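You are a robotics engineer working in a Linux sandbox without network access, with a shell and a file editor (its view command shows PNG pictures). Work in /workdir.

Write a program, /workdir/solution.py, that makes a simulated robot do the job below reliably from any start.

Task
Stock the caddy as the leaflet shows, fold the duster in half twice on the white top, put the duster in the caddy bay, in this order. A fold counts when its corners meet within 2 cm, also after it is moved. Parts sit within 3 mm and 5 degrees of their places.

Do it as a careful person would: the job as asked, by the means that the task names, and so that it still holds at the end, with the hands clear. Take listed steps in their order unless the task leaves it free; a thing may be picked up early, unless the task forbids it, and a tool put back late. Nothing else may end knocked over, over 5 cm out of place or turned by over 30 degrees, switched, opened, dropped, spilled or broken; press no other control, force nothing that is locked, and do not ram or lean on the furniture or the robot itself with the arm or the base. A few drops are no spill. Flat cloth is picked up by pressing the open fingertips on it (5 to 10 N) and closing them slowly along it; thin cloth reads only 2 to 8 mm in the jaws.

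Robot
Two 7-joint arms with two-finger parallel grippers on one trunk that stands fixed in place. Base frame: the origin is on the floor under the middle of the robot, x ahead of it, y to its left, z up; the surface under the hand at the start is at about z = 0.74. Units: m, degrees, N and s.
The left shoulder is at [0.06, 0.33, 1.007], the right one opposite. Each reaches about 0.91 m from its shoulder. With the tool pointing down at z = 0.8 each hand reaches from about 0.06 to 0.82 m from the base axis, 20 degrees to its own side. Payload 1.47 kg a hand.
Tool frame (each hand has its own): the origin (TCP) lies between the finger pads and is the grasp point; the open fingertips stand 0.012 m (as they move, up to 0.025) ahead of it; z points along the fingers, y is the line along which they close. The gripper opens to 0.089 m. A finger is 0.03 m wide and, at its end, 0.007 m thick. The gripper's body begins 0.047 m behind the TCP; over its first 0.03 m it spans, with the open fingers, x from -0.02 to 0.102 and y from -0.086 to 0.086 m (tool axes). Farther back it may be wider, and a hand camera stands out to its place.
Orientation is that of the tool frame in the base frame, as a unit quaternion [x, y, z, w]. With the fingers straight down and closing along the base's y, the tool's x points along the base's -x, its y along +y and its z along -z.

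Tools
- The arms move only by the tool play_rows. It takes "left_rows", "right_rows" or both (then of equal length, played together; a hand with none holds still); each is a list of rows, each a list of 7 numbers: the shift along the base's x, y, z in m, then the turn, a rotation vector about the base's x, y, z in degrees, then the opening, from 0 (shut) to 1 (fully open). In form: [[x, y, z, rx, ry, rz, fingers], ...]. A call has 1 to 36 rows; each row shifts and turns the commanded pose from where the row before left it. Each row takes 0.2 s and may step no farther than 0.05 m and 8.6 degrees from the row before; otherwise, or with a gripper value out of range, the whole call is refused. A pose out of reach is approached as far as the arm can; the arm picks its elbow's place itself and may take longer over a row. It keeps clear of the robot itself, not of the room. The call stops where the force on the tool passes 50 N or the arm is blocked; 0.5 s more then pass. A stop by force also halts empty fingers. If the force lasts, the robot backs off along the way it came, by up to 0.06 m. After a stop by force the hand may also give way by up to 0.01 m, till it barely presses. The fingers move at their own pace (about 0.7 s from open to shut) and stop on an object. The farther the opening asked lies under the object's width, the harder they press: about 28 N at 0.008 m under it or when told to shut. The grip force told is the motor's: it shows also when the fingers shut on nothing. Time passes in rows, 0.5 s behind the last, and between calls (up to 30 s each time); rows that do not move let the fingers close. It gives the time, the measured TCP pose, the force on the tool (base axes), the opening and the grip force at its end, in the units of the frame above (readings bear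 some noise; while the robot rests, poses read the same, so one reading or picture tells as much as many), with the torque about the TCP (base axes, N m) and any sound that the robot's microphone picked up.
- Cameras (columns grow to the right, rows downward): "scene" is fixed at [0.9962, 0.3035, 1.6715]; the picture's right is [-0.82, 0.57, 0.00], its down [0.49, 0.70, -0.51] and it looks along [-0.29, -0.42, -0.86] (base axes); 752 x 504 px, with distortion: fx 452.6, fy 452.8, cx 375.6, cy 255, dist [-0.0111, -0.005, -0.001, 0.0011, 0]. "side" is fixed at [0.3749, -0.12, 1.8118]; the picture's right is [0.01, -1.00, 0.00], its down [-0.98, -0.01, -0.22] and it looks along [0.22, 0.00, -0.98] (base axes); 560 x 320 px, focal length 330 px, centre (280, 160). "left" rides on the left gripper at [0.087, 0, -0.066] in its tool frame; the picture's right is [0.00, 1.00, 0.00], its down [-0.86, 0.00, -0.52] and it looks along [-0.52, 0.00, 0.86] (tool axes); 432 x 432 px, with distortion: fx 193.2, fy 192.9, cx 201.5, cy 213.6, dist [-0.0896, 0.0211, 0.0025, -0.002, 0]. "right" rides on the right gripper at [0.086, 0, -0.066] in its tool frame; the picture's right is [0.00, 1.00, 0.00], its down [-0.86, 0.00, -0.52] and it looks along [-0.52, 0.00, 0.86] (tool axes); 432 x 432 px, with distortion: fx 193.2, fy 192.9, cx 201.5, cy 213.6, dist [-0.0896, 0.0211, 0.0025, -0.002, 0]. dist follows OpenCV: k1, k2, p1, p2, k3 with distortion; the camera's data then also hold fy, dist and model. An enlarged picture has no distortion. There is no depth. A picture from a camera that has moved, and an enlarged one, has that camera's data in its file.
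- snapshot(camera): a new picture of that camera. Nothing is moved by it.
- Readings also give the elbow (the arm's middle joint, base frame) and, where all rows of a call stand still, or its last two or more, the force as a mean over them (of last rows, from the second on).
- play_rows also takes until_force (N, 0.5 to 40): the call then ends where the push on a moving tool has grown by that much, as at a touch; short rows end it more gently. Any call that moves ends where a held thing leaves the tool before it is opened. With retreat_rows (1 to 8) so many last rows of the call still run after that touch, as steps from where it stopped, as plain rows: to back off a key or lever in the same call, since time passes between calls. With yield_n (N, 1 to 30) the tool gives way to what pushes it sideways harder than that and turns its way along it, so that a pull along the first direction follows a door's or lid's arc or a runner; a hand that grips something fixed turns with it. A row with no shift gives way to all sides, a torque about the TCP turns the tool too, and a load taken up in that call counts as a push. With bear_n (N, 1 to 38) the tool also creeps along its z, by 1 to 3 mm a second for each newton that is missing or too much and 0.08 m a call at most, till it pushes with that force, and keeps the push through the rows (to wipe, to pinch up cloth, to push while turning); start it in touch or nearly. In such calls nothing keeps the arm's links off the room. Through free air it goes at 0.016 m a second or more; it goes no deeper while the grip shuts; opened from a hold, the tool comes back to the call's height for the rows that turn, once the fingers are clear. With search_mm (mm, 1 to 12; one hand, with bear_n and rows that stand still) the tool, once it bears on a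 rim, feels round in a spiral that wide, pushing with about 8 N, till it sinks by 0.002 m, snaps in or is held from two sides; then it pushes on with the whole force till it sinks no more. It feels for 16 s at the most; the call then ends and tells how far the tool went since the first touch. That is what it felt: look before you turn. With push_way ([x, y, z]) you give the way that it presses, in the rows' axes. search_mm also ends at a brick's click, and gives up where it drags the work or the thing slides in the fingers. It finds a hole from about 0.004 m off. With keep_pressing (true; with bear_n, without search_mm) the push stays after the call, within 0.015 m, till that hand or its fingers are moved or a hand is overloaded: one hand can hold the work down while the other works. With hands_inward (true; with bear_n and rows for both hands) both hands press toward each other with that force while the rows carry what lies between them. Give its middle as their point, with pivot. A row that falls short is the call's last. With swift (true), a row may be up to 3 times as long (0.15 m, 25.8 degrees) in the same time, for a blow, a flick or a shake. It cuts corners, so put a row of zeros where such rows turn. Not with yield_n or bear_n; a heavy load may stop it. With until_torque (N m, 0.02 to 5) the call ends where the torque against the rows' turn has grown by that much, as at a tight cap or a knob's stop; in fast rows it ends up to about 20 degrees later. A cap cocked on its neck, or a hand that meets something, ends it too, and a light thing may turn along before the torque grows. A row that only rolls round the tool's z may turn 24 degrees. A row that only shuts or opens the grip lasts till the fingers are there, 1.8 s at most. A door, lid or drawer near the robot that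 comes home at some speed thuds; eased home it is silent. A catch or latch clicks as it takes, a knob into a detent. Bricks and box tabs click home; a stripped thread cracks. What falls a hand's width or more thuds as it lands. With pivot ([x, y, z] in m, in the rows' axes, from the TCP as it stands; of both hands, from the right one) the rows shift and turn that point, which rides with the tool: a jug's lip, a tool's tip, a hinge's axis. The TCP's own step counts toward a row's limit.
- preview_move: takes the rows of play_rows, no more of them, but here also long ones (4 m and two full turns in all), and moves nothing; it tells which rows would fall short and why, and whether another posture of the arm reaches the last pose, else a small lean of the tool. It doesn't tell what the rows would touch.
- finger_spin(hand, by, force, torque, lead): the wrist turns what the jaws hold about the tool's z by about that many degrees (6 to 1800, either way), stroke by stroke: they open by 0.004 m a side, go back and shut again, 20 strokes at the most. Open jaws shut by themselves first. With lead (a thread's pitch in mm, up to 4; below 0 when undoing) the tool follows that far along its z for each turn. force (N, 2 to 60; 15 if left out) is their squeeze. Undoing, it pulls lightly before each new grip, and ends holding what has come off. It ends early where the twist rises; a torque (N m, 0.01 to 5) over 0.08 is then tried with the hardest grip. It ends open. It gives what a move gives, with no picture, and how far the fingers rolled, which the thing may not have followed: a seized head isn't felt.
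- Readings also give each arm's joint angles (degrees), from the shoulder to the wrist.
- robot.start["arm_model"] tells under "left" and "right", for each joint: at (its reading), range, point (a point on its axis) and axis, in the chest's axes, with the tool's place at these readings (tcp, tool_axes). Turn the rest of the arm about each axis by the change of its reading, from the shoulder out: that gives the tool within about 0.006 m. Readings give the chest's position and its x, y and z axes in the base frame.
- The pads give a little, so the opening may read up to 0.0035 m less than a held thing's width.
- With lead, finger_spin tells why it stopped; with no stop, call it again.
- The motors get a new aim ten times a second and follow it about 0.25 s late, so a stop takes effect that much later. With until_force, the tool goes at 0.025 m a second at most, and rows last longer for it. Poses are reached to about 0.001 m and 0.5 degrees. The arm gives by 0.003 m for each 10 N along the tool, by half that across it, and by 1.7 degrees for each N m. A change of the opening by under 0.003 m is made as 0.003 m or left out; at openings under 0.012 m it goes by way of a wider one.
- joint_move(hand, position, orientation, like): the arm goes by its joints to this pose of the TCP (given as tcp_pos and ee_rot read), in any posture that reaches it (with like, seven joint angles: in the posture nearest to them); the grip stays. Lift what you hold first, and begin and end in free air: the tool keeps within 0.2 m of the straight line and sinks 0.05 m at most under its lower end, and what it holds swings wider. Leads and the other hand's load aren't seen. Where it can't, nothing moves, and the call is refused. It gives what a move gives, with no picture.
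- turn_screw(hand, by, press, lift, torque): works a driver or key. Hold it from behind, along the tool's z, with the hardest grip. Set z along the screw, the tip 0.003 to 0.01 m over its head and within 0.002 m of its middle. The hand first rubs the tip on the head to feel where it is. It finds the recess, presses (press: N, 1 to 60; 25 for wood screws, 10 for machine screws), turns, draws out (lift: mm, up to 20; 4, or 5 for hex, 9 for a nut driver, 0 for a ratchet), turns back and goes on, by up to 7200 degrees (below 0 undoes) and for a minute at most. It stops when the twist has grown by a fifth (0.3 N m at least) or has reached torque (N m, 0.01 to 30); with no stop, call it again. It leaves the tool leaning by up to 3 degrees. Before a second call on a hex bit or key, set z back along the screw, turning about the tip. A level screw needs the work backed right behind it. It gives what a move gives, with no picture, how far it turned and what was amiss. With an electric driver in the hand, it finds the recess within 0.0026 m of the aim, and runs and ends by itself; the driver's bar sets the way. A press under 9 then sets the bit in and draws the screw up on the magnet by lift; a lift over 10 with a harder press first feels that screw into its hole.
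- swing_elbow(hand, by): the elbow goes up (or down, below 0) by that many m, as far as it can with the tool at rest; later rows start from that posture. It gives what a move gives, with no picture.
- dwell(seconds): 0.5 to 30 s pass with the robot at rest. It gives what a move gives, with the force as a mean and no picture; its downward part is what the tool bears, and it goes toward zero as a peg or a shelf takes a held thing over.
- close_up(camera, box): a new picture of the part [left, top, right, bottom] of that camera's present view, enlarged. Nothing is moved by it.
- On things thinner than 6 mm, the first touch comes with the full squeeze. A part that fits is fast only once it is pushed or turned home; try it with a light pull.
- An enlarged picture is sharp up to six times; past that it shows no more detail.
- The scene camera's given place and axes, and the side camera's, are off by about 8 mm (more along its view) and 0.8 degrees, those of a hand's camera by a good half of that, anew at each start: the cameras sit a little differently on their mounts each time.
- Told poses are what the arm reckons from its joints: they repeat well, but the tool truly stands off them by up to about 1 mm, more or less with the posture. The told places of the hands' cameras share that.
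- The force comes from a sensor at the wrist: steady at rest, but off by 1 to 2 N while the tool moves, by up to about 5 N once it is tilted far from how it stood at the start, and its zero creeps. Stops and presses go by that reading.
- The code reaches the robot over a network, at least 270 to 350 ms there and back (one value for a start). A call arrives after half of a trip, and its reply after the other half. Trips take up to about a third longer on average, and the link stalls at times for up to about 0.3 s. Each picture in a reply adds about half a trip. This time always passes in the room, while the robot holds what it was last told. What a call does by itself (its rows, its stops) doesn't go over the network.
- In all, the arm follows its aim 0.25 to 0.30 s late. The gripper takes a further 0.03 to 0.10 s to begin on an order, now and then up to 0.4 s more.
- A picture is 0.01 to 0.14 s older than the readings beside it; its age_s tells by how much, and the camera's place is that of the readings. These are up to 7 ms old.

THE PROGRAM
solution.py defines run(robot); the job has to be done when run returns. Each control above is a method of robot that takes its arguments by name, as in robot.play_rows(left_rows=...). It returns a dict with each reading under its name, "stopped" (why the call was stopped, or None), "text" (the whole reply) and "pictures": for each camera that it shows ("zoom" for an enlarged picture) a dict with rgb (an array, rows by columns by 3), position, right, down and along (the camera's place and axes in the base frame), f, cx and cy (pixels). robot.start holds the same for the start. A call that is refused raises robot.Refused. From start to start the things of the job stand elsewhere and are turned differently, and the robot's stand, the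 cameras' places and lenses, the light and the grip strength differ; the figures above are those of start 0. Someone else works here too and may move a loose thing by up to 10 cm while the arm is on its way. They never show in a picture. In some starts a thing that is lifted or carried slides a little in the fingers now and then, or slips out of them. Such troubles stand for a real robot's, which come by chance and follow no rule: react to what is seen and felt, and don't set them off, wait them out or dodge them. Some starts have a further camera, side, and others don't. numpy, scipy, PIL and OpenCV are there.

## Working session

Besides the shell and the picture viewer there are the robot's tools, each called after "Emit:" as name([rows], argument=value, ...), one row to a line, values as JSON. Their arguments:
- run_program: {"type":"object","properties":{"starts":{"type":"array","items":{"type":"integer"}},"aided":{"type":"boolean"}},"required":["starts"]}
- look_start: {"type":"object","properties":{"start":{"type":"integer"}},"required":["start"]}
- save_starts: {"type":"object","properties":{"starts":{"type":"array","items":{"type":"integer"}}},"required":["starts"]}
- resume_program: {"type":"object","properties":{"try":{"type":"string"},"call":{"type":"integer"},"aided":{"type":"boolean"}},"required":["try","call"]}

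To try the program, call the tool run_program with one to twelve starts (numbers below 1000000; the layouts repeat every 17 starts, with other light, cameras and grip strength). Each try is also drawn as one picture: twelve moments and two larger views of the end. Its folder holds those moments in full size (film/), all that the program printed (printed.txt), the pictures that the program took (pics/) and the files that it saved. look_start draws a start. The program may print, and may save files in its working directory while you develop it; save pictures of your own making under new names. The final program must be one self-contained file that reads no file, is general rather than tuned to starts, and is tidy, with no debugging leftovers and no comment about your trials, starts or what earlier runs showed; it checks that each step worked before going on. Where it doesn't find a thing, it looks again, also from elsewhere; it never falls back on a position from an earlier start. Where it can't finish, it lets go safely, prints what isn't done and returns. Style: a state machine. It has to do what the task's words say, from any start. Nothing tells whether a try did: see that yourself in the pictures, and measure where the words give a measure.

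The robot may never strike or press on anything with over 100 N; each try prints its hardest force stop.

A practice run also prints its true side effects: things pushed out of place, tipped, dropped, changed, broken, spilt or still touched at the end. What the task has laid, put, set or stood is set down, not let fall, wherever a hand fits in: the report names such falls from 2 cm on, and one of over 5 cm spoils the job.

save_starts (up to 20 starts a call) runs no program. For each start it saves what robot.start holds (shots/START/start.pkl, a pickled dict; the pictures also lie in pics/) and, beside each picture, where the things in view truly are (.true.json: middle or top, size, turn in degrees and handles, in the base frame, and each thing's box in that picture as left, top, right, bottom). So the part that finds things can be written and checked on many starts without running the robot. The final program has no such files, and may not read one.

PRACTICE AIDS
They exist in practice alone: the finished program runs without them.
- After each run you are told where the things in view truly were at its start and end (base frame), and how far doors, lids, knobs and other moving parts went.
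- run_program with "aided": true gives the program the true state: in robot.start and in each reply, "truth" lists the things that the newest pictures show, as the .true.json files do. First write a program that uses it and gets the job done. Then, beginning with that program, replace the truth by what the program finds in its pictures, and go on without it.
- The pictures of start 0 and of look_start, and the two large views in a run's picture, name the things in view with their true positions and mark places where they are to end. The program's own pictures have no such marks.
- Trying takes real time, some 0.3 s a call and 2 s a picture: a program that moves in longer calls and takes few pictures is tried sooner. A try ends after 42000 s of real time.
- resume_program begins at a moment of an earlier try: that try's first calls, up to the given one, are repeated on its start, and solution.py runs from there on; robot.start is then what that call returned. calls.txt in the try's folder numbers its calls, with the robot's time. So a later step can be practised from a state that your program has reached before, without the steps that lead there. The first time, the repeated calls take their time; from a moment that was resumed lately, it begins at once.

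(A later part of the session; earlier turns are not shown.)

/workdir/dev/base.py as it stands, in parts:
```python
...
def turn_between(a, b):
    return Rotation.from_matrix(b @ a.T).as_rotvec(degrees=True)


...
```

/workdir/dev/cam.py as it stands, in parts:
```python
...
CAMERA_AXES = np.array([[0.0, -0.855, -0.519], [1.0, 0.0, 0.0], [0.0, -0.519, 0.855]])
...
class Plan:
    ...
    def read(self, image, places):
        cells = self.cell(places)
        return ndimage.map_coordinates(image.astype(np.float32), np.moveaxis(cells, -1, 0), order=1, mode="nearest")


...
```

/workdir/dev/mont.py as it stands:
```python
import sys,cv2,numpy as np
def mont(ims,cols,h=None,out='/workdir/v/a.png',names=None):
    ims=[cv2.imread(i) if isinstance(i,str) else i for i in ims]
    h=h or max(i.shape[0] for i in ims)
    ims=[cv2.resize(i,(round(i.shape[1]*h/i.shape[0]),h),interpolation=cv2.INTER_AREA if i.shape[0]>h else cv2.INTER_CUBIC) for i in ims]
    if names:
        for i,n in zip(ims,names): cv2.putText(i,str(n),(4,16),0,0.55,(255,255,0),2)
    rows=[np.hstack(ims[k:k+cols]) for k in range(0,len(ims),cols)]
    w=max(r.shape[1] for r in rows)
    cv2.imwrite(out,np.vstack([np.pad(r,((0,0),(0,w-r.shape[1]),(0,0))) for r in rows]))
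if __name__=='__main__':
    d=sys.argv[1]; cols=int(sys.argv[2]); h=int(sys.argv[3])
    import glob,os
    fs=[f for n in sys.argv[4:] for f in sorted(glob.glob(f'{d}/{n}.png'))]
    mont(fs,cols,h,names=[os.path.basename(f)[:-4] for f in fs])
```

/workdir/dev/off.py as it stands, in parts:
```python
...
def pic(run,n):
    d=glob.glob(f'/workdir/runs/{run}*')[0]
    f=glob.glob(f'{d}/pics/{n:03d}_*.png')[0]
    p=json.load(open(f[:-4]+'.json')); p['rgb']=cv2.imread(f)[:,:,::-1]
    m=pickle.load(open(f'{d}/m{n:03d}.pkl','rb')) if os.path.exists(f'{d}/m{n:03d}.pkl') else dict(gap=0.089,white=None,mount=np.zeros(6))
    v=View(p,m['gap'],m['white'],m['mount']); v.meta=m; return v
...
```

```bash
cd /workdir; d=runs/007_start6; n=$(grep -n "# left 20.57" $d/log.txt | head -1 | cut -d: -f1); sed -n "$((n-13)),$((n+26))p" $d/log.txt | cut -c1-125 | tr -s ' '; cd dev; python3 - <<'E'
exec(open('/workdir/dev/off.py').read())
for f in sorted(glob.glob('/workdir/runs/007_start6/m*.pkl'))[24:44]:
    n=int(f[-7:-4]); v=pic('007_start6',n); s=v.meta['state']; R=Rotation.from_quat(s['right_ee_rot']).as_matrix()
    print(n,((v.told[0]-s['right_tcp_pos'])@R*1e3).round(1),turn_between(CAMERA_AXES,R.T@v.told[1]).round(2),round(v.K[0,0]))
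E
```

```text
108 play_ t162.3/140 |r[ 0.8277 -0.4213 0.8674] F[-0.9 1.6 -0.4] g26.6/27 J[-16, 49, 12, 74, -8, 28, -4] 
 # caddy [ 0.8562 -0.3745 0.7676] 0.4685 0.741
 # held [-0.4254 -2.5919 -1.0434] [-0.0026 -0. 1. ] 1.0
111 play_ t165.0/143 |r[ 0.8534 -0.4216 0.8322] F[-0.9 0.9 -0.6] g26.6/27 J[-14, 59, 11, 63, -8, 29, -4] 
 # miss [ 0.6547 1.8482 -0. ]
112 play_ t166.1/144 |r[ 0.854 -0.4201 0.8319] F[-1.1 1. -0.3] g26.6/27 J[-13, 59, 11, 63, -8, 30, -4] 
 # miss [ 0.0547 0.3482 -0. ]
113 play_ t167.2/145 |r[ 0.854 -0.42 0.8319] F[-1. 1.1 -0.3] g26.6/27 J[-14, 59, 11, 63, -8, 30, -4] 
 # miss [ 0.0547 0.2482 -0. ]
114 play_ t168.2/146 |r[ 0.8541 -0.4184 0.832 ] F[-0.8 1.1 -0.3] g26.6/26 J[-13, 59, 11, 63, -8, 30, -4] 
 # miss [-0.0453 -1.3518 -0. ]
115 play_ t169.3/147 |r[ 0.8534 -0.4208 0.8316] F[-0.9 1.2 -0.4] g26.6/27 J[-14, 59, 11, 63, -8, 29, -4] 
116 play_ t170.9/149 |r[ 0.8545 -0.4209 0.8271] F[-1.2 0.8 0.8] g26.6/26 J[-14, 59, 10, 62, -8, 29, -4] TOUCH 
 # left 20.5733 [-1.2 0.8 0.8]
117 play_ t172.2/150 |r[ 0.8267 -0.4194 0.87 ] F[-0.5 1.4 0.2] g26.6/27 J[-16, 49, 12, 74, -8, 28, -5] 
 # caddy [ 0.8563 -0.3752 0.7676] 0.325 0.7706
 # held [-0.4921 0.7268 -0.8837] [0.0026 0. 1. ] 0.9688
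120 play_ t175.1/153 |r[ 0.8539 -0.4217 0.832 ] F[-0.8 1.2 -0.3] g26.6/27 J[-14, 59, 11, 62, -7, 30, -6] 
 # miss [ 0.8418 -0.01 -0. ]
121 play_ t176.2/154 |r[ 0.8546 -0.4224 0.8316] F[-0.8 1.1 -0.3] g26.6/27 J[-14, 59, 11, 62, -7, 30, -6] 
 # miss [ 0.1414 0.5695 -0. ]
122 play_ t177.3/155 |r[ 0.8551 -0.4213 0.8316] F[-0.9 1.2 -0.3] g26.6/27 J[-14, 59, 11, 62, -7, 30, -6] 
 # miss [-0.3582 -0.41 -0. ]
123 play_ t178.3/156 |r[ 0.8551 -0.4214 0.8314] F[-1. 1. -0.3] g26.6/27 J[-14, 59, 11, 62, -7, 30, -6] 
 # miss [-0.3586 -0.4305 -0. ]
124 play_ t179.4/157 |r[ 0.8537 -0.4222 0.8323] F[-1. 1.1 -0.5] g26.6/27 J[-14, 59, 11, 62, -7, 30, -6] 
125 play_ t181.0/158 |r[ 0.8535 -0.4221 0.8265] F[-1. 1.2 -0.4] g26.6/28 J[-14, 59, 11, 62, -7, 30, -6] TOUCH 
 # left 19.0648 [-1. 1.2 -0.4]
126 play_ t183.1/160 |r[ 0.8281 -0.421 0.8692] F[-1. 1. -0.3] g26.6/27 J[-15, 49, 11, 74, -7, 29, -5] 
 # caddy [ 0.8564 -0.3749 0.7676] 0.3599 0.8193
 # held [ 1.1126 1.2504 -0.0508] [-0.0018 -0. 1. ] 1.0
129 play_ t185.8/163 |r[ 0.8534 -0.4215 0.8346] F[-1.1 1.1 -0.3] g26.6/27 J[-13, 58, 10, 63, -7, 29, -5] 
 # miss [ 0.0352 -0.6335 -0. ]
130 play_ t187.7/165 |r[ 0.8531 -0.4224 0.8331] F[-1. 0.9 -0.4] g26.6/27 J[-14, 58, 10, 63, -7, 30, -5] 
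 # miss [ 0.335 0.1454 -0. ]
131 play_ t188.7/166 |r[ 0.8531 -0.4223 0.8331] F[-0.9 1.1 -0.4] g26.6/27 J[-14, 58, 10, 63, -7, 30, -5] 
 # miss [ 0.335 0.0454 -0. ]
132 play_ t189.8/167 |r[ 0.8531 -0.4224 0.833 ] F[-0.9 1.1 -0.3] g26.6/27 J[-14, 58, 10, 63, -7, 30, -5] 
 # miss [ 0.335 0.1454 -0. ]
133 play_ t190.9/167 |r[ 0.8531 -0.4224 0.8331] F[-0.9 1.1 -0.3] g26.6/26 J[-14, 58, 10, 63, -7, 30, -5] Traceback (most recent call last):
  File "<stdin>", line 3, in <module>
  File "<string>", line 21, in pic
IndexError: list index out of range
```

```bash
cd /workdir/dev; ls -la; cat mk; cat base.py cam.py
```

```text
total 100
drwxr-xr-x 2 agent agent  4096 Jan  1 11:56 .
drwxr-xr-x 9 agent agent  4096 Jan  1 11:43 ..
-rw-r--r-- 1 agent agent  1373 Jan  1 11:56 base.py
-rw-r--r-- 1 agent agent  6205 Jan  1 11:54 caddy.py
-rw-r--r-- 1 agent agent  6200 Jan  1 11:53 cam.py
-rw-r--r-- 1 agent agent  2204 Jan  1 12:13 dbg.py
-rw-r--r-- 1 agent agent  1261 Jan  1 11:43 e1.py
-rw-r--r-- 1 agent agent   927 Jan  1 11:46 e2.py
-rw-r--r-- 1 agent agent  1532 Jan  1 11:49 e3.py
-rw-r--r-- 1 agent agent   721 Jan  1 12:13 e4.py
-rwxr-xr-x 1 agent agent   101 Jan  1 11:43 mk
-rw-r--r-- 1 agent agent   869 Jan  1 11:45 mont.py
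-rw-r--r-- 1 agent agent  1462 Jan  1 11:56 off.py
-rw-r--r-- 1 agent agent  4968 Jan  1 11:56 parts.py
-rw-r--r-- 1 agent agent  7493 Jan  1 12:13 rig.py
-rwxr-xr-x 1 agent agent   575 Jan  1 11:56 show
-rw-r--r-- 1 agent agent 11112 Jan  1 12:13 stock.py
-rw-r--r-- 1 agent agent  2926 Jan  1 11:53 t1.py
-rw-r--r-- 1 agent agent  1778 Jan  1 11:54 t2.py
#!/bin/bash
cd /workdir/dev; cat "$@" > ../solution.py; python3 -m py_compile ../solution.py && date
import collections
import itertools
import math
import time

import cv2
import numpy as np
from scipy import ndimage, optimize
from scipy.spatial.transform import Rotation

UP = np.array([0.0, 0.0, 1.0])
FULL_GAP = 0.0889
SIDES = ("left", "right")
LEAN = 30.0


def unit(v):
    v = np.asarray(v, float)
    return v / max(np.linalg.norm(v), 1e-12)


def heading(yaw):
    return np.array([math.cos(math.radians(yaw)), math.sin(math.radians(yaw)), 0.0])


def bearing_of(v):
    return math.degrees(math.atan2(v[1], v[0]))


def wrap(angle, period=360.0):
    return (angle + period / 2) % period - period / 2


def at_height(p, z):
    return np.array([p[0], p[1], z], float)


def turn(rotvec_deg):
    return Rotation.from_rotvec(rotvec_deg, degrees=True).as_matrix()


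def turn_between(a, b):
    return Rotation.from_matrix(b @ a.T).as_rotvec(degrees=True)


def tool_axes(yaw, lean=0.0, roll=0.0):
    """Tool axes with the camera on the side of `yaw` and the fingers leaning that way by `lean`."""
    h, t = heading(yaw), math.radians(lean)
    z = math.sin(t) * h - math.cos(t) * UP
    x = math.cos(t) * h + math.sin(t) * UP
    return turn(h * roll) @ np.column_stack([x, np.cross(z, x), z])


def tip_length(gap):
    """How far the fingertips stand ahead of the TCP at this opening."""
    return 0.012 + math.sqrt(0.055 ** 2 - (gap / 2 - 0.009) ** 2) - 0.042


# ---------------------------------------------------------------- pictures

CAMERA_AT = np.array([0.0865, 0.0, -0.066])
CAMERA_AXES = np.array([[0.0, -0.855, -0.519], [1.0, 0.0, 0.0], [0.0, -0.519, 0.855]])


class View:
    """A hand camera's picture, with the geometry and the colour measures that go with it."""

    def __init__(self, picture, gap, white=None, mount=np.zeros(6)):
        self.rgb = np.ascontiguousarray(picture["rgb"])
        u, _, vt = np.linalg.svd(np.column_stack([picture["right"], picture["down"], picture["along"]]))
        self.told = np.array(picture["position"], float), u @ vt
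        self.K = np.array([[picture["f"], 0, picture["cx"]], [0, picture.get("fy", picture["f"]), picture["cy"]],
                           [0, 0, 1.0]])
        self.dist = np.array(picture.get("dist", np.zeros(5)), float)
        self.gap = gap
        self.remount(mount)
        smooth = cv2.GaussianBlur(self.rgb.astype(np.float32), (0, 0), 0.8) + 2.0
        self.white = white_of(smooth) if white is None else white
        r, g, b = np.moveaxis(smooth / self.white.astype(np.float32), -1, 0)
        self.light = (r + g + b) / 3
        self.warm = (r - b) / (r + b)
        self.red = (r - g) / (r + g)
        self.yellow = (g - b) / (g + b) - self.red

    def remount(self, mount):
        """Corrects the told camera by a shift (m) and a turn (degrees) in its own axes."""
        self.centre = self.told[0] + self.told[1] @ mount[:3]
        self.axes = self.told[1] @ turn(mount[3:])

    def project(self, points):
        q = (np.asarray(points, float) - self.centre) @ self.axes
        depth = np.maximum(q[..., 2], 1e-4)
        x, y = q[..., 0] / depth, q[..., 1] / depth
        k1, k2, p1, p2, k3 = self.dist
        r2 = np.minimum(x * x + y * y, 4.0)
        s = 1 + r2 * (k1 + r2 * (k2 + r2 * k3))
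        u = x * s + 2 * p1 * x * y + p2 * (r2 + 2 * x * x)
        v = y * s + p1 * (r2 + 2 * y * y) + 2 * p2 * x * y
        return np.stack([self.K[0, 0] * u + self.K[0, 2], self.K[1, 1] * v + self.K[1, 2]], -1)

    def own_rays(self, pixels):
        px = np.asarray(pixels, float)
        stop = (cv2.TERM_CRITERIA_COUNT, 20, 0)
        xy = cv2.undistortPointsIter(px.reshape(-1, 1, 2), self.K, self.dist, None, None, stop).reshape(px.shape)
        return np.concatenate([xy, np.ones(px.shape[:-1] + (1,))], -1)

    def on_level(self, own_rays, z):
        d = own_rays @ self.axes.T
        return self.centre + d * ((z - self.centre[2]) / d[..., 2])[..., None]

    def clear(self, points, margin=0.002):
        """Which points lie in the picture and are not hidden by the camera's own gripper."""
        px = self.project(points)
        rows, columns = self.rgb.shape[:2]
        ok = (px[..., 0] > 1) & (px[..., 0] < columns - 2) & (px[..., 1] > 1) & (px[..., 1] < rows - 2)
        eye = CAMERA_AT + CAMERA_AXES @ ((self.centre - self.told[0]) @ self.told[1])
        way = ((np.asarray(points) - self.centre) @ self.told[1] @ CAMERA_AXES.T).astype(np.float32)
        way[np.abs(way) < 1e-9] = 1e-9
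        half, tip = self.gap / 2, tip_length(self.gap)
        boxes = [((-0.04, -0.058, -0.16), (0.034, 0.058, -0.041))]
        for s in (1, -1):
            boxes += [((-0.015, s * half, tip - 0.045), (0.015, s * (half + 0.007), tip)),
                      ((-0.016, s * half, tip - 0.06), (0.016, s * (half + 0.018), tip - 0.013)),
                      ((-0.017, s * half, tip - 0.1), (0.017, s * (half + 0.05), tip - 0.04))]
        for a, b in boxes:
            near = (np.minimum(a, b) - margin - eye).astype(np.float32) / way
            far = (np.maximum(a, b) + margin - eye).astype(np.float32) / way
            enter, leave = np.minimum(near, far).max(-1), np.maximum(near, far).min(-1)
            ok &= ~((enter < leave) & (enter < 1) & (leave > 0))
        return ok

    def sample(self, image, points):
        px = self.project(points).astype(np.float32)
        return cv2.remap(image, px[..., 0], px[..., 1], cv2.INTER_LINEAR, borderMode=cv2.BORDER_REPLICATE)

    def edges(self, image, points, normals, reach, width=0.0006):
        """Along each normal, the offset at which the image rises most steeply, and by how much."""
        offsets = np.linspace(-reach, reach, 41)
        lines = points[:, None] + normals[:, None] * offsets[:, None]
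        rise = self.sample(image, lines + normals[:, None] * width) - self.sample(image, lines - normals[:, None] * width)
        best = np.clip(rise.argmax(1), 1, 39)
        a, b, c = (rise[np.arange(len(best)), best + k] for k in (-1, 0, 1))
        found = offsets[best] + np.clip(0.5 * (a - c) / np.minimum(a - 2 * b + c, -1e-9), -1, 1) * reach / 20
        seen = (b >= a) & (b >= c) & self.clear(points + normals * (found[:, None] + 2 * width))
        return found, np.where(seen, b, 0.0)


def white_of(rgb):
    """The colour of the white top, which fills much of a picture taken from above."""
    px = rgb[:rgb.shape[0] // 2].reshape(-1, 3)
    px = px[(px.max(1) - px.min(1)) < 0.33 * px.max(1)]
    low, high = np.percentile(px.sum(1), [45, 85])
    return np.median(px[(px.sum(1) >= low) & (px.sum(1) <= high)], axis=0)


class Plan:
    """A raster over a level rectangle: rows run along x, columns along y."""

    def __init__(self, low, high, step):
        self.low, self.step = np.array(low[:2], float), step
        self.xy = np.stack(np.meshgrid(np.arange(low[0], high[0], step), np.arange(low[1], high[1], step),
                                       indexing="ij"), -1)
        self.shape = self.xy.shape[:2]

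    def at(self, z):
        return np.concatenate([self.xy, np.full(self.shape + (1,), z)], -1)

    def place(self, cells):
        return self.low + np.asarray(cells, float) * self.step

    def cell(self, places):
        return (np.asarray(places, float)[..., :2] - self.low) / self.step

    def read(self, image, places):
        cells = self.cell(places)
        return ndimage.map_coordinates(image.astype(np.float32), np.moveaxis(cells, -1, 0), order=1, mode="nearest")


def spokes(count):
    angles = (np.arange(count) + 0.5) * 2 * math.pi / count
    return np.column_stack([np.cos(angles), np.sin(angles), np.zeros(count)])
```

```bash
cd /workdir/dev; cat caddy.py parts.py
```

```text
# ---------------------------------------------------------------- the caddy

def robust_fit(misfit, start, scale, prior, spread, tolerance):
    """Gauss-Newton fit that sets outliers aside and keeps near a prior. Gives the fit and its misfits."""
    x, scale = np.array(start, float), np.array(scale, float)
    for _ in range(5):
        r = misfit(x)
        J = np.column_stack([(misfit(x + d) - r) * 100 for d in np.diag(scale / 100)])
        w = 1 / np.sqrt(1 + (r / tolerance) ** 2) / tolerance
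        A = np.vstack([J * w[:, None], np.diag(scale / spread)])
        x = x - scale * np.linalg.lstsq(A, np.concatenate([r * w, (x - prior) / spread]), rcond=None)[0]
    return x, misfit(x)


class Caddy:
    """The caddy's pose. Its origin is the middle hole, on top of the block; its x runs from bay to block."""

    BLOCK, WALL, FLOOR = 0.028, 0.036, 0.006
    FRONT, BACK, HALF = 0.0263, -0.319, 0.1247
    BAY_MIDDLE, BAY_HALF = -0.2075, np.array([0.1055, 0.119])
    PITCH, HOLE, PIN_ROW = 0.048, 0.014, -0.058

    def __init__(self, origin, yaw):
        self.origin, self.yaw = np.array(origin, float), yaw

    def world(self, points):
        return np.asarray(points, float) @ turn([0, 0, self.yaw]).T + self.origin

    def local(self, points):
        return (np.asarray(points, float)[..., :2] - self.origin[:2]) @ turn([0, 0, self.yaw])[:2, :2]

    def distance(self, points):
        """Level distance from the caddy's outline, zero within it."""
        q = self.local(points)
        ahead = np.maximum(np.maximum(q[..., 0] - self.FRONT, self.BACK - q[..., 0]), 0)
        return np.hypot(ahead, np.maximum(np.abs(q[..., 1]) - self.HALF, 0))

    def in_bay(self, points, margin=0.0):
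        return (np.abs(self.local(points) - [self.BAY_MIDDLE, 0]) < self.BAY_HALF - margin).all(-1)

    @classmethod
    def outline(cls):
        """Points and normals of the block's edges: the rims of the holes, then the outer edges."""
        ring = spokes(32)
        rims = np.concatenate([[0, k * cls.PITCH, 0] + cls.HOLE * ring for k in range(-2, 3)])
        outer = [([cls.FRONT, b, 0], [-1, 0, 0]) for b in np.linspace(-0.115, 0.115, 60)]
        outer += [([a, s * cls.HALF, 0], [0, -s, 0]) for a in np.linspace(-0.085, 0.02, 30) for s in (1, -1)]
        points = np.vstack([rims, [p for p, _ in outer]])
        normals = np.vstack([np.tile(ring, (5, 1)), [n for _, n in outer]])
        return points, normals, np.arange(len(points)) >= len(rims)


def find_caddy(views, top):
    """Matches the caddy's shape to the wood seen on the top, to within about a centimetre."""
    plan = Plan([0.25, -0.9], [1.25, 0.9], 0.004)
    level = plan.at(top + Caddy.BLOCK)
    wood, light, seen = np.zeros((3,) + plan.shape, np.float32)
    for view in views:
        ok = view.clear(level)
        wood += ok * np.clip((view.sample(view.warm, level) - 0.11) / 0.05, -1, 1)
        light += ok * view.sample(view.light, level)
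        seen += ok
    wood, light = wood / np.maximum(seen, 1), light / np.maximum(seen, 1)
    dips = np.clip((cv2.medianBlur(cv2.blur(light, (9, 9)), 5) - light) / 0.08, 0, 1) * (seen > 0)
    patch = Plan([-0.24, -0.24], [0.24 + plan.step / 2] * 2, plan.step)
    middle = (Caddy.FRONT + Caddy.BACK) / 2
    best = (-np.inf, None)
    for yaw in range(-180, 180, 3):
        model = Caddy(-middle * heading(yaw), yaw)
        away, q = model.distance(patch.xy), model.local(patch.xy)
        inside, rim = away == 0, (away > 0.004) & (away < 0.025)
        holes = (np.hypot(q[..., 0], wrap(q[..., 1], Caddy.PITCH)) < Caddy.HOLE) & inside
        shape = (0.5 * inside / inside.sum() - 0.5 * rim / rim.sum()).astype(np.float32)
        score = cv2.filter2D(wood, -1, shape, borderType=cv2.BORDER_CONSTANT)
        score += 0.25 * cv2.filter2D(dips, -1, (holes / holes.sum()).astype(np.float32))
        cell = np.unravel_index(score.argmax(), score.shape)
        if score[cell] > best[0]:
            best = (score[cell], Caddy(at_height(plan.place(cell), top + Caddy.BLOCK) + model.origin, yaw))
    return best[1] if best[0] > 0.6 else None


def fit_caddy(views, caddy, mount, calibrate=False, filled=(), reaches=(0.01, 0.005, 0.0025, 0.0015)):
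    """Fits the block's edges in the views; with `calibrate` also its height and the camera's mount.

    Gives the caddy, the mount and the share of the visible edge points that fit."""
    points, normals, outer = Caddy.outline()
    wanted = outer | ~np.isin(np.round(points[:, 1] / Caddy.PITCH), filled)
    points, normals, outer = points[wanted], normals[wanted], outer[wanted]
    x = np.r_[caddy.origin, caddy.yaw, mount]
    free = np.arange(10) if calibrate else np.array([0, 1, 3])
    prior = np.r_[x[:4], np.zeros(6)][free]
    scale = np.array([0.001] * 3 + [0.3] + [0.001] * 3 + [0.3] * 3)[free]
    spread = np.array([0.05, 0.05, 0.005, 10, 0.001, 0.001, 0.002, 0.1, 0.1, 0.1])[free]

    def placed(x):
        return Caddy(x[:3], x[3]).world(points), normals @ turn([0, 0, x[3]]).T

    def misfit(part):
        y = x.copy()
        y[free] = part
        P, N = placed(y)
        out = []
        for view, (ok, rays) in zip(views, found):
            view.remount(y[4:])
            out.append(((view.on_level(rays, y[2]) - P[ok]) * N[ok]).sum(1))
        return np.concatenate(out)

    for reach in reaches:
        P, N = placed(x)
        found, visible = [], 0
        for view in views:
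            view.remount(x[4:])
            width = max(0.0006, reach / 8)
            offset, rise = np.where(outer, view.edges(view.warm, P, N, reach, width),
                                    view.edges(view.light, P, N, reach, width))
            usable = view.clear(P) & (~outer | (((view.centre - P) * N).sum(1) > 0))
            ok = usable & (rise > np.where(outer, 0.04, 0.02))
            visible += usable.sum()
            found.append((ok, view.own_rays(view.project(P + N * offset[:, None]))[ok]))
        if sum(ok.sum() for ok, _ in found) < 30:
            return caddy, mount, 0.0
        x[free], rest = robust_fit(misfit, x[free], scale, prior, spread, reach / 5)
    return Caddy(x[:3], x[3]), x[4:], (np.abs(rest) < (0.001 if calibrate else 0.0006)).sum() / visible


# ---------------------------------------------------------------- the loose parts

Kind = collections.namedtuple("Kind", "name radius height grip_depth pin seats")
CAPACITOR = Kind("capacitor", 0.0133, 0.052, 0.021, -0.022, (2, 1, 0, -1, -2))
BEARING = Kind("bearing", 0.016, 0.010, 0.009, 0.018, (2, 1, 0))
BOBBIN = Kind("bobbin", 0.0153, 0.026, 0.022, 0.030, (-1, -2))
KINDS = (CAPACITOR, BEARING, BOBBIN)
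SEAL = (0.0090, 0.0133)
BORE = 0.004
Part = collections.namedtuple("Part", "kind foot score")


def rims_of(kind, view, foot, axis=UP, count=48):
    """Points and normals of the edges by which a part is known, and the image that rises along the normals."""
    ring = spokes(count) @ turn(np.degrees(np.cross(UP, axis))).T
    top = foot + kind.height * axis
    if kind is BEARING:
        return np.vstack([top + SEAL[1] * ring, top + SEAL[0] * ring]), np.vstack([ring, -ring]), view.light
    facing = ring @ (view.centre - foot) > kind.radius
    points = np.where(facing[:, None], foot, top) + kind.radius * ring
    if kind is BOBBIN:
        return points, -ring, view.red
    return points, ring, view.light


def part_scores(kind, view, plan, foot_z):
    """For every cell of the plan, how much of the rim of a part standing there shows as an edge."""
    image = view.red if kind is BOBBIN else np.log(view.light)
    full = 0.08 if kind is BOBBIN else 0.2
    levels = []
    for z in (foot_z, foot_z + kind.height):
        flat = view.sample(image, plan.at(z))
        levels.append((flat, view.clear(plan.at(z)[::3, ::3], 0.004).repeat(3, 0).repeat(3, 1)[:len(flat), :flat.shape[1]]))

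    def shifted(array, offset):
        move = np.float32([[1, 0, offset[1] / plan.step], [0, 1, offset[0] / plan.step]])
        return cv2.warpAffine(array.astype(np.float32), move, plan.shape[::-1], flags=cv2.INTER_LINEAR | cv2.WARP_INVERSE_MAP)

    def rise(level, way, outer, inner):
        flat, clear = levels[level]
        return np.clip((shifted(flat, way * outer) - shifted(flat, way * inner)) / full, -1, 1), shifted(clear, way * outer)

    total, seen = np.zeros((2,) + plan.shape, np.float32)
    ring = spokes(16)[:, :2]
    for way in ring:
        if kind is BEARING:
            (a, ok), (b, _) = rise(1, way, 0.0146, 0.0111), rise(1, way, 0.0075, 0.0111)
            value = (a + b) / 2
        else:
            facing = (view.centre[:2] - plan.xy) @ way > kind.radius
            radii = (kind.radius + 0.002, kind.radius - 0.002)[::-1 if kind is BOBBIN else 1]
            value, ok = np.where(facing, rise(0, way, *radii), rise(1, way, *radii))
        total += value * ok / len(ring)
        seen += ok / len(ring)
    flat = levels[1][0] if kind is BOBBIN else view.sample(view.warm, plan.at(foot_z + kind.height))
    tint = cv2.blur(flat, (int(0.018 / plan.step),) * 2)
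    total *= (tint > 0.17) if kind is BOBBIN else (np.abs(tint) < 0.12)
    return total, seen


def find_parts(views, low, high, foot_z, allowed, step=0.0015):
    """The parts that stand upright on a level, best first."""
    plan = Plan(low, high, step)
    found = []
    for kind in KINDS:
        total, seen = np.sum([part_scores(kind, view, plan, foot_z) for view in views], axis=0)
        score = total / np.maximum(seen, 0.9) * allowed(plan.xy)
        peaks = (score > 0.55) & (score == ndimage.maximum_filter(score, 9))
        found += [Part(kind, at_height(plan.place(cell), foot_z), score[tuple(cell)]) for cell in np.argwhere(peaks)]
    kept = []
    for part in sorted(found, key=lambda p: -p.score):
        if all(np.linalg.norm(part.foot - other.foot) > 0.024 for other in kept):
            kept.append(part)
    return kept


def fit_part(kind, view, foot, hinge=None, reaches=(0.004, 0.002, 0.001)):
    """Fits a part's edges. One that is held, across `hinge`, may also have sunk or tipped in the fingers.

    Gives its foot, its axis and the share of the visible edge points that fit."""
    held = hinge is not None
    x = np.r_[foot, 0.0]
    prior = x.copy()
    spread = np.array([0.02, 0.02, 0.002 if held else 1e-6, 2.0 if held else 1e-4])

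    def axis_of(x):
        return turn(hinge * x[3]) @ UP if held else UP

    def misfit(y):
        moved = (P[ok] - x[:3]) @ (turn(hinge * (y[3] - x[3])).T if held else np.eye(3)) + y[:3]
        depth = ((moved - view.centre) @ axis_of(y)) / (rays @ axis_of(y))
        return ((view.centre + rays * depth[:, None] - moved) * N[ok]).sum(1)

    for reach in reaches:
        P, N, image = rims_of(kind, view, x[:3], axis_of(x))
        offset, rise = view.edges(image, P, N, reach, max(0.0004, reach / 5))
        ok = rise > 0.015
        if ok.sum() < 12:
            return foot, UP, 0.0
        rays = view.own_rays(view.project(P + N * offset[:, None]))[ok] @ view.axes.T
        x, rest = robust_fit(misfit, x, [0.001, 0.001, 0.001, 1.0], prior, spread, reach / 5)
    return x[:3], axis_of(x), (np.abs(rest) < 0.0005).sum() / max(view.clear(P + N * 0.001).sum(), 24)
```

```bash
cd /workdir/dev; cat rig.py stock.py
```

```text
# ---------------------------------------------------------------- the robot

SHORT = "fell short"


class Trouble(Exception):
    """A step did not work out."""


class Rig:
    """The two arms and their cameras, moved by poses instead of rows."""

    def __init__(self, robot):
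        self.robot = robot
        self.state = dict(robot.start)
        self.asked = {s: FULL_GAP for s in SIDES}
        self.lens = {s: dict(robot.start["pictures"][s]) for s in SIDES}
        self.white = {s: None for s in SIDES}
        self.mount = {s: np.zeros(6) for s in SIDES}
        model = robot.start["arm_model"]
        chest = np.array(robot.start["chest position"]), np.array(robot.start["chest axes"])
        self.shoulder = {s: chest[0] + np.array(model[s]["point"][0]) @ chest[1] for s in SIDES}

    def call(self, name, **arguments):
        reply = getattr(self.robot, name)(**arguments)
        self.state.update(reply)
        return reply

    def pos(self, side):
        return np.array(self.state[side + "_tcp_pos"], float)

    def axes(self, side):
        return Rotation.from_quat(self.state[side + "_ee_rot"]).as_matrix()

    def force(self, side):
        return np.array(self.state[side + "_force"], float)

    def gap(self, side):
        return self.state[side + "_finger_gap"]

    def azimuth(self, side, point):
        return bearing_of(np.asarray(point)[:2] - self.shoulder[side][:2])

    def slack(self, side, tcp, axes):
        """By how much the arm is longer than this pose needs."""
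        wrist = tcp - 0.247 * axes[:, 2] - self.shoulder[side]
        along = wrist @ axes[:, 2]
        return 0.646 - math.hypot(np.linalg.norm(wrist - along * axes[:, 2]) - 0.076, along)

    def move(self, speed=0.22, spin=40.0, least=1, settle=0, left=None, right=None, **options):
        """Plays straight legs through (position, axes, gap) waypoints; None keeps a value. Gives why it stopped."""
        legs, goals = {}, {}
        for side, way in (("left", left), ("right", right)):
            if way is not None:
                poses = [(self.pos(side), self.axes(side), self.asked[side])]
                for point in way:
                    point = tuple(point) + (None,) * (3 - len(point))
                    poses.append(tuple(old if new is None else new for old, new in zip(poses[-1], point)))
                goals[side] = poses[-1]
                legs[side] = [(np.asarray(b[0], float) - a[0], turn_between(a[1], b[1]), a[2], b[2])
                              for a, b in zip(poses, poses[1:])]
        counts = [max(least, *(math.ceil(max(np.linalg.norm(shift) / speed, np.linalg.norm(twist) / spin) / 0.2)
                               for shift, twist, _, _ in both)) for both in zip(*legs.values())]
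        rows = {}
        for side, way in legs.items():
            rows[side] = [[*map(float, shift / n), *map(float, twist / n),
                           float(np.clip((a + (b - a) * (i + 1) / n) / FULL_GAP, 0, 1))]
                          for (shift, twist, a, b), n in zip(way, counts) for i in range(n)]
            rows[side] += [[0.0] * 6 + rows[side][-1][6:]] * settle
        for i in range(0, sum(counts) + settle, 36):
            reply = self.call("play_rows", **{s + "_rows": r[i:i + 36] for s, r in rows.items()}, **options)
            for side in rows:
                self.asked[side] = rows[side][i:i + 36][-1][6] * FULL_GAP
            if reply["stopped"]:
                return reply["stopped"]
        for side, (tcp, axes, _) in goals.items():
            off = np.linalg.norm(self.pos(side) - tcp), np.linalg.norm(turn_between(self.axes(side), axes))
            if "bear_n" not in options and (off[0] > 0.005 or off[1] > 2.5):
                return SHORT
        return None

    def go(self, side, *way, **options):
        return self.move(**{side: way}, **options)

    def grip(self, side, gap, rows=1):
        return self.go(side, (None, None, gap), least=rows, settle=1)

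    def swing(self, side, tcp, axes):
        """Goes to a pose in free air by the joints, ending with the elbow up and a little outward."""
        inward = self.azimuth(side, tcp) * (-1 if side == "left" else 1)
        like = [inward + 35, 15, -40, 115, 25, 45, -15]
        try:
            self.call("joint_move", hand=side, position=[float(v) for v in tcp], like=like,
                      orientation=Rotation.from_matrix(axes).as_quat().tolist())
        except self.robot.Refused:
            self.go(side, (tcp, axes))

    def flipped(self, side):
        """Whether the wrist has bent over backward, which shortens the arm's reach."""
        joints = self.state[side + "_joint angles"]
        return joints[5] < 0 or abs(joints[4]) > 140

    def travel(self, side, tcp, axes, gap=None, safe=0.0, **options):
        """A straight move through free air; an awkward posture is first mended at the height `safe`."""
        if not self.flipped(side) and not self.go(side, (tcp, axes, gap), **options) and not self.flipped(side):
            return
        here = self.pos(side)
        self.go(side, (at_height(here, max(here[2], safe)),))
        self.swing(side, at_height(tcp, max(tcp[2], safe)), axes)
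        if self.go(side, (tcp, axes, gap), **options):
            raise Trouble("a pose was not reached")

    def look(self, side, at=None):
        """A picture by a hand's camera, enlarged to just hold the points `at`."""
        if at is None:
            picture = self.call("snapshot", camera=side)["pictures"][side]
        else:
            R = self.axes(side)
            right, down, along = (R @ CAMERA_AXES).T
            lens = dict(self.lens[side], position=self.pos(side) + R @ CAMERA_AT, right=right, down=down, along=along)
            size = np.array(lens["rgb"].shape[1::-1])
            px = np.clip(View(lens, 0.0, np.ones(3), self.mount[side]).project(np.reshape(at, (-1, 3))), 0, size)
            half = np.clip(np.ptp(px, axis=0).max() / 2 + 4, size.min() / 12, size.min() * 0.4)
            middle = np.clip((px.min(0) + px.max(0)) / 2, half, size - half)
            box = [int(v) for v in (*(middle - half), *(middle + half))]
            picture = self.call("close_up", camera=side, box=box)["pictures"]["zoom"]
        view = View(picture, self.gap(side), self.white[side], self.mount[side])
        self.white[side] = view.white
        return view


def eye_pose(eye, yaw, lean=LEAN):
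    """The tool pose that puts the camera at `eye`."""
    axes = tool_axes(yaw, lean)
    return np.asarray(eye, float) - axes @ CAMERA_AT, axes


def aim_pose(target, distance, yaw, lean=LEAN):
    """The tool pose that shows `target` a little above the picture's middle, clear of the fingers."""
    camera = tool_axes(yaw, lean) @ CAMERA_AXES
    return eye_pose(target - distance * unit(camera[:, 2] - 0.25 * camera[:, 1]), yaw, lean)


def around(point, radius):
    return np.asarray(point, float) + radius * spokes(8)


def finger_points(gap):
    """Points on the fingers, their links and the lower end of the gripper's body, in the tool's axes."""
    tip = tip_length(gap)
    profile = [(0, 0), (0.007, 0), (0.007, 0.012), (0.013, 0.013), (0.013, 0.026), (0.015, 0.04), (0.03, 0.055),
               (0.046, 0.07), (0, 0.02)]
    points = [(x, s * (gap / 2 + out), tip - back) for out, back in profile for s in (1, -1)
              for x in np.linspace(-0.015, 0.015, 5)]
    return np.array(points + [(x, y, -0.041) for x in (-0.024, 0.03) for y in np.linspace(-0.05, 0.05, 9)])


# ---------------------------------------------------------------- stocking

class Bench:
    """What is known of the top and the things on it."""

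    def __init__(self, rig):
        self.rig = rig
        self.top = 0.74
        self.caddy = None
        self.hand = "right"
        self.parts = []
        self.seated = set()

    def park(self, side):
        out = 1 if side == "left" else -1
        self.rig.swing(side, np.array([0.46, 0.33 * out, self.top + 0.34]), tool_axes(0, LEAN))

    def rise(self, side, height):
        here = self.rig.pos(side)
        if here[2] < self.top + height - 0.003:
            self.rig.go(side, (at_height(here, self.top + height),))

    def travel(self, tcp, axes, gap=None, **options):
        self.rig.travel(self.hand, tcp, axes, gap, self.top + 0.19, **options)

    def find_caddy(self):
        rig, views = self.rig, []
        for side in SIDES:
            self.rise(side, 0.2)
            self.park(side)
            rig.grip(side, FULL_GAP)
            views.append(rig.look(side))
        for x, y in ((0.6, -0.35), (0.6, 0.35), (0.6, 0.0), (None, None)):
            self.caddy = find_caddy(views, self.top)
            if self.caddy is not None:
                self.hand = "left" if self.caddy.origin[1] > 0 else "right"
                return
            if x is not None:
                side = "left" if y > 0 else "right"
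                rig.go(side, ([x, y, self.top + 0.3], tool_axes(0, LEAN)))
                views.append(rig.look(side))
                self.park(side)
        raise Trouble("the caddy was not found")

    def block_corners(self):
        return self.caddy.world([[a, b, 0] for a in (-0.09, 0.035) for b in (-0.135, 0.135)])

    def calibrate(self):
        """Learns how the working hand's camera sits, and the top's height, from several views of the block."""
        rig, side, views = self.rig, self.hand, []
        for distance, yaw, lean in ((0.2, 0, 30), (0.2, 45, 30), (0.23, 50, 48), (0.18, 0, 18), (0.2, -45, 30),
                                    (0.23, -50, 48)):
            pose = aim_pose(self.caddy.origin, distance, self.caddy.yaw + yaw, lean)
            if rig.slack(side, *pose) > 0:
                self.travel(*pose)
                views.append(rig.look(side, self.block_corners()))
        if len(views) < 3:
            raise Trouble("the caddy is out of reach")
        rough, _, _ = fit_caddy(views[:1], self.caddy, np.zeros(6))
        caddy, mount, share = fit_caddy(views, rough, np.zeros(6), True, reaches=(0.014, 0.01, 0.005, 0.0025, 0.0015))
        note("calibrated", caddy.origin, caddy.yaw, mount, share)
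        if share < 0.6:
            raise Trouble("the caddy's edges were not made out")
        self.caddy, rig.mount[side], self.top = caddy, mount, caddy.origin[2] - Caddy.BLOCK

    def free_top(self, xy):
        return (self.caddy.distance(xy) > 0.008) & (xy[..., 0] < 0.95)

    def survey(self):
        """Finds the parts that stand on the top."""
        rig, side, views = self.rig, self.hand, []
        out = 1 if side == "left" else -1
        self.rise(side, 0.12)
        for x, y in ((0.66, 0.2), (0.66, 0.0), (0.56, 0.1)):
            eye = np.array([x, y * out, self.top + 0.33])
            self.travel(*eye_pose(eye, 0), FULL_GAP)
            views.append(rig.look(side, at_height(eye, self.top) + [[0.3, 0, 0], [-0.15, 0.24, 0], [-0.15, -0.24, 0]]))
        self.parts = find_parts(views, [0.5, 0.1 * out - 0.36], [0.95, 0.1 * out + 0.36], self.top, self.free_top)
        note("survey", [(p.kind.name, p.foot[:2].round(3).tolist(), round(float(p.score), 2)) for p in self.parts])

    def seat(self, kind, index):
        """Where the foot of a part is when it sits in its place."""
        if kind is CAPACITOR:
            return self.caddy.world([0, index * Caddy.PITCH, kind.pin])
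        return self.caddy.world([Caddy.PIN_ROW, index * Caddy.PITCH, 0])

    def grasp_pose(self, part, yaw):
        """The pose at which the fingers' lowest corners lie beside the part, as deep as it is gripped."""
        axes = tool_axes(yaw, LEAN)
        corner = axes @ [-0.0142, 0, tip_length(2 * part.kind.radius) - 0.0005]
        return part.foot + (part.kind.height - part.kind.grip_depth) * UP - 0.003 * heading(yaw) - corner, axes

    def plan_grasp(self, part):
        """The heading and opening that keep the fingers clearest of the neighbours; and that clearance."""
        rig, side, best = self.rig, self.hand, (-np.inf, None, None, None)
        straight = rig.azimuth(side, part.foot)
        for yaw, play in itertools.product(straight + np.arange(-100, 101, 5), (0.006, 0.0035)):
            tcp, axes = self.grasp_pose(part, yaw)
            if rig.slack(side, tcp + 0.06 * UP, axes) < 0.008:
                continue
            gap = 2 * (part.kind.radius + play)
            points = tcp + finger_points(gap) @ axes.T
            room = [np.maximum(self.caddy.distance(points), points[:, 2] - self.top - Caddy.WALL).min()]
            for other in self.parts:
                if other is not part:
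                    beside = np.linalg.norm((points - other.foot)[:, :2], axis=1) - other.kind.radius
                    room.append(np.maximum(beside, points[:, 2] - other.foot[2] - other.kind.height).min())
            merit = min(min(room), 0.006) + 0.6 * play - 0.00002 * abs(yaw - (straight + self.caddy.yaw) / 2)
            if merit > best[0]:
                best = (merit, yaw, gap, min(room))
        return best[1:]

    def close_look(self, part, yaw):
        """Looks at a part and its neighbours from right above. Gives the part, or None if it has gone."""
        rig, side = self.rig, self.hand
        eye = at_height(part.foot, self.top + 0.215) - 0.01 * heading(yaw)
        self.travel(*eye_pose(eye, yaw), FULL_GAP)
        view = rig.look(side, around(part.foot + 0.03 * UP, 0.085))
        fresh = find_parts([view], part.foot - 0.075, part.foot + 0.075, part.foot[2], self.free_top, 0.001)
        self.parts = fresh + [p for p in self.parts if np.linalg.norm(p.foot - part.foot) > 0.02
                              and all(np.linalg.norm(p.foot - q.foot) > 0.02 for q in fresh)]
        for i, seen in enumerate(fresh):
            if seen.kind is part.kind and np.linalg.norm(seen.foot - part.foot) < 0.015:
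                foot, _, share = fit_part(seen.kind, view, seen.foot)
                note("close look", foot, share)
                if share > 0.5:
                    self.parts[i] = seen._replace(foot=foot)
                    return self.parts[i]
        return None

    def pick(self, kind):
        """Takes the part of this kind that stands freest. Gives its foot in the tool's axes, or None."""
        rig, side = self.rig, self.hand
        plans = [(p, self.plan_grasp(p)) for p in self.parts if p.kind is kind]
        plans = [(p, plan) for p, plan in plans if plan[0] is not None]
        if not plans:
            return None
        part, (yaw, gap, room) = max(plans, key=lambda e: min(e[1][2], 0.005) + e[1][1] + 0.002 * e[0].score)
        self.rise(side, 0.11)
        part = self.close_look(part, yaw)
        if part is None:
            return None
        yaw, gap, room = self.plan_grasp(part)
        note("pick", kind.name, yaw, gap, room)
        if yaw is None:
            return None
        tcp, axes = self.grasp_pose(part, yaw)
        tallest = max(p.foot[2] + p.kind.height for p in self.parts)
        over = tcp + (tallest - part.foot[2] - kind.height + kind.grip_depth + 0.005) * UP
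        rig.go(side, (at_height(tcp, self.top + 0.1), axes, gap), (over,))
        view = rig.look(side, np.vstack([around(part.foot, 0.024), around(part.foot + kind.height * UP, 0.024)]))
        foot, _, share = fit_part(kind, view, part.foot)
        note("last look", (foot - part.foot) * 1000, share)
        if share < 0.6 or np.linalg.norm(foot - part.foot) > 0.003:
            self.rise(side, 0.11)
            return None
        if rig.go(side, (tcp, axes), until_force=4):
            if rig.pos(side)[2] > tcp[2] + 0.003:
                self.rise(side, 0.11)
                return None
            rig.go(side, (rig.pos(side) + 0.001 * UP,))
        rig.grip(side, 2 * kind.radius - 0.008, 3)
        self.parts = [p for p in self.parts if p is not part]
        if not self.holds(kind):
            rig.grip(side, gap)
            self.rise(side, 0.11)
            return None
        held = (part.foot - rig.pos(side)) @ rig.axes(side)
        return held * [1, 0, 1]

    def holds(self, kind):
        return -0.006 < self.rig.gap(self.hand) - 2 * kind.radius < 0.003

    def carry_to(self, held, foot, axes, **options):
        return self.rig.go(self.hand, (foot - axes @ held, axes), **options)

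    def place(self, kind, index, held):
        """Sets the held part in its place. Tells whether it sits there."""
        rig, side = self.rig, self.hand
        axes = tool_axes(self.caddy.yaw, LEAN)
        high = self.top + 0.068
        here = rig.pos(side) + rig.axes(side) @ held
        stand_off = at_height(self.seat(kind, index), high) - 0.028 * heading(self.caddy.yaw)
        rig.go(side, (at_height(here, high) - rig.axes(side) @ held,), speed=0.15)
        self.travel(stand_off - axes @ held, axes, speed=0.18)
        for attempt in range(4):
            if not self.holds(kind):
                return False
            filled = [i for k, i in self.seated if k is CAPACITOR]
            view = rig.look(side, self.block_corners())
            caddy, _, share = fit_caddy([view], self.caddy, rig.mount[side], filled=filled)
            note("caddy", caddy.origin, caddy.yaw, share)
            self.caddy = caddy
            R = rig.axes(side)
            foot = rig.pos(side) + R @ held
            view = rig.look(side, np.vstack([around(foot, 0.024), around(foot + kind.height * UP, 0.024)]))
            seen, axis, share = fit_part(kind, view, foot, R[:, 1])
            note("held", (seen - foot) * 1000, axis, share)
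            held = (seen - rig.pos(side)) @ R
            seat = self.seat(kind, index)
            mouth = at_height(seat, self.caddy.origin[2] + max(kind.pin, 0))
            axes = tool_axes(self.caddy.yaw, LEAN)
            rig.go(side, (at_height(mouth, high) - axes @ held, axes), (mouth + 0.004 * UP - axes @ held,), speed=0.12)
            for _ in range(4):
                miss = (mouth - rig.pos(side) - rig.axes(side) @ held) * [1, 1, 0]
                note("miss", miss * 1000)
                if np.linalg.norm(miss) < 0.00025:
                    break
                rig.go(side, (rig.pos(side) + miss,))
            rig.go(side, (rig.pos(side) + (seat[2] - mouth[2] - 0.009) * UP,), until_force=5)
            left = (rig.pos(side) + rig.axes(side) @ held)[2] - seat[2]
            note("left", left * 1000, rig.force(side))
            if left < 0.002:
                rig.grip(side, 2 * kind.radius + 0.007)
                self.rise(side, 0.115)
                return True
            rig.go(side, (at_height(mouth, high) - axes @ held,), (stand_off - axes @ held, axes))
        return False
```

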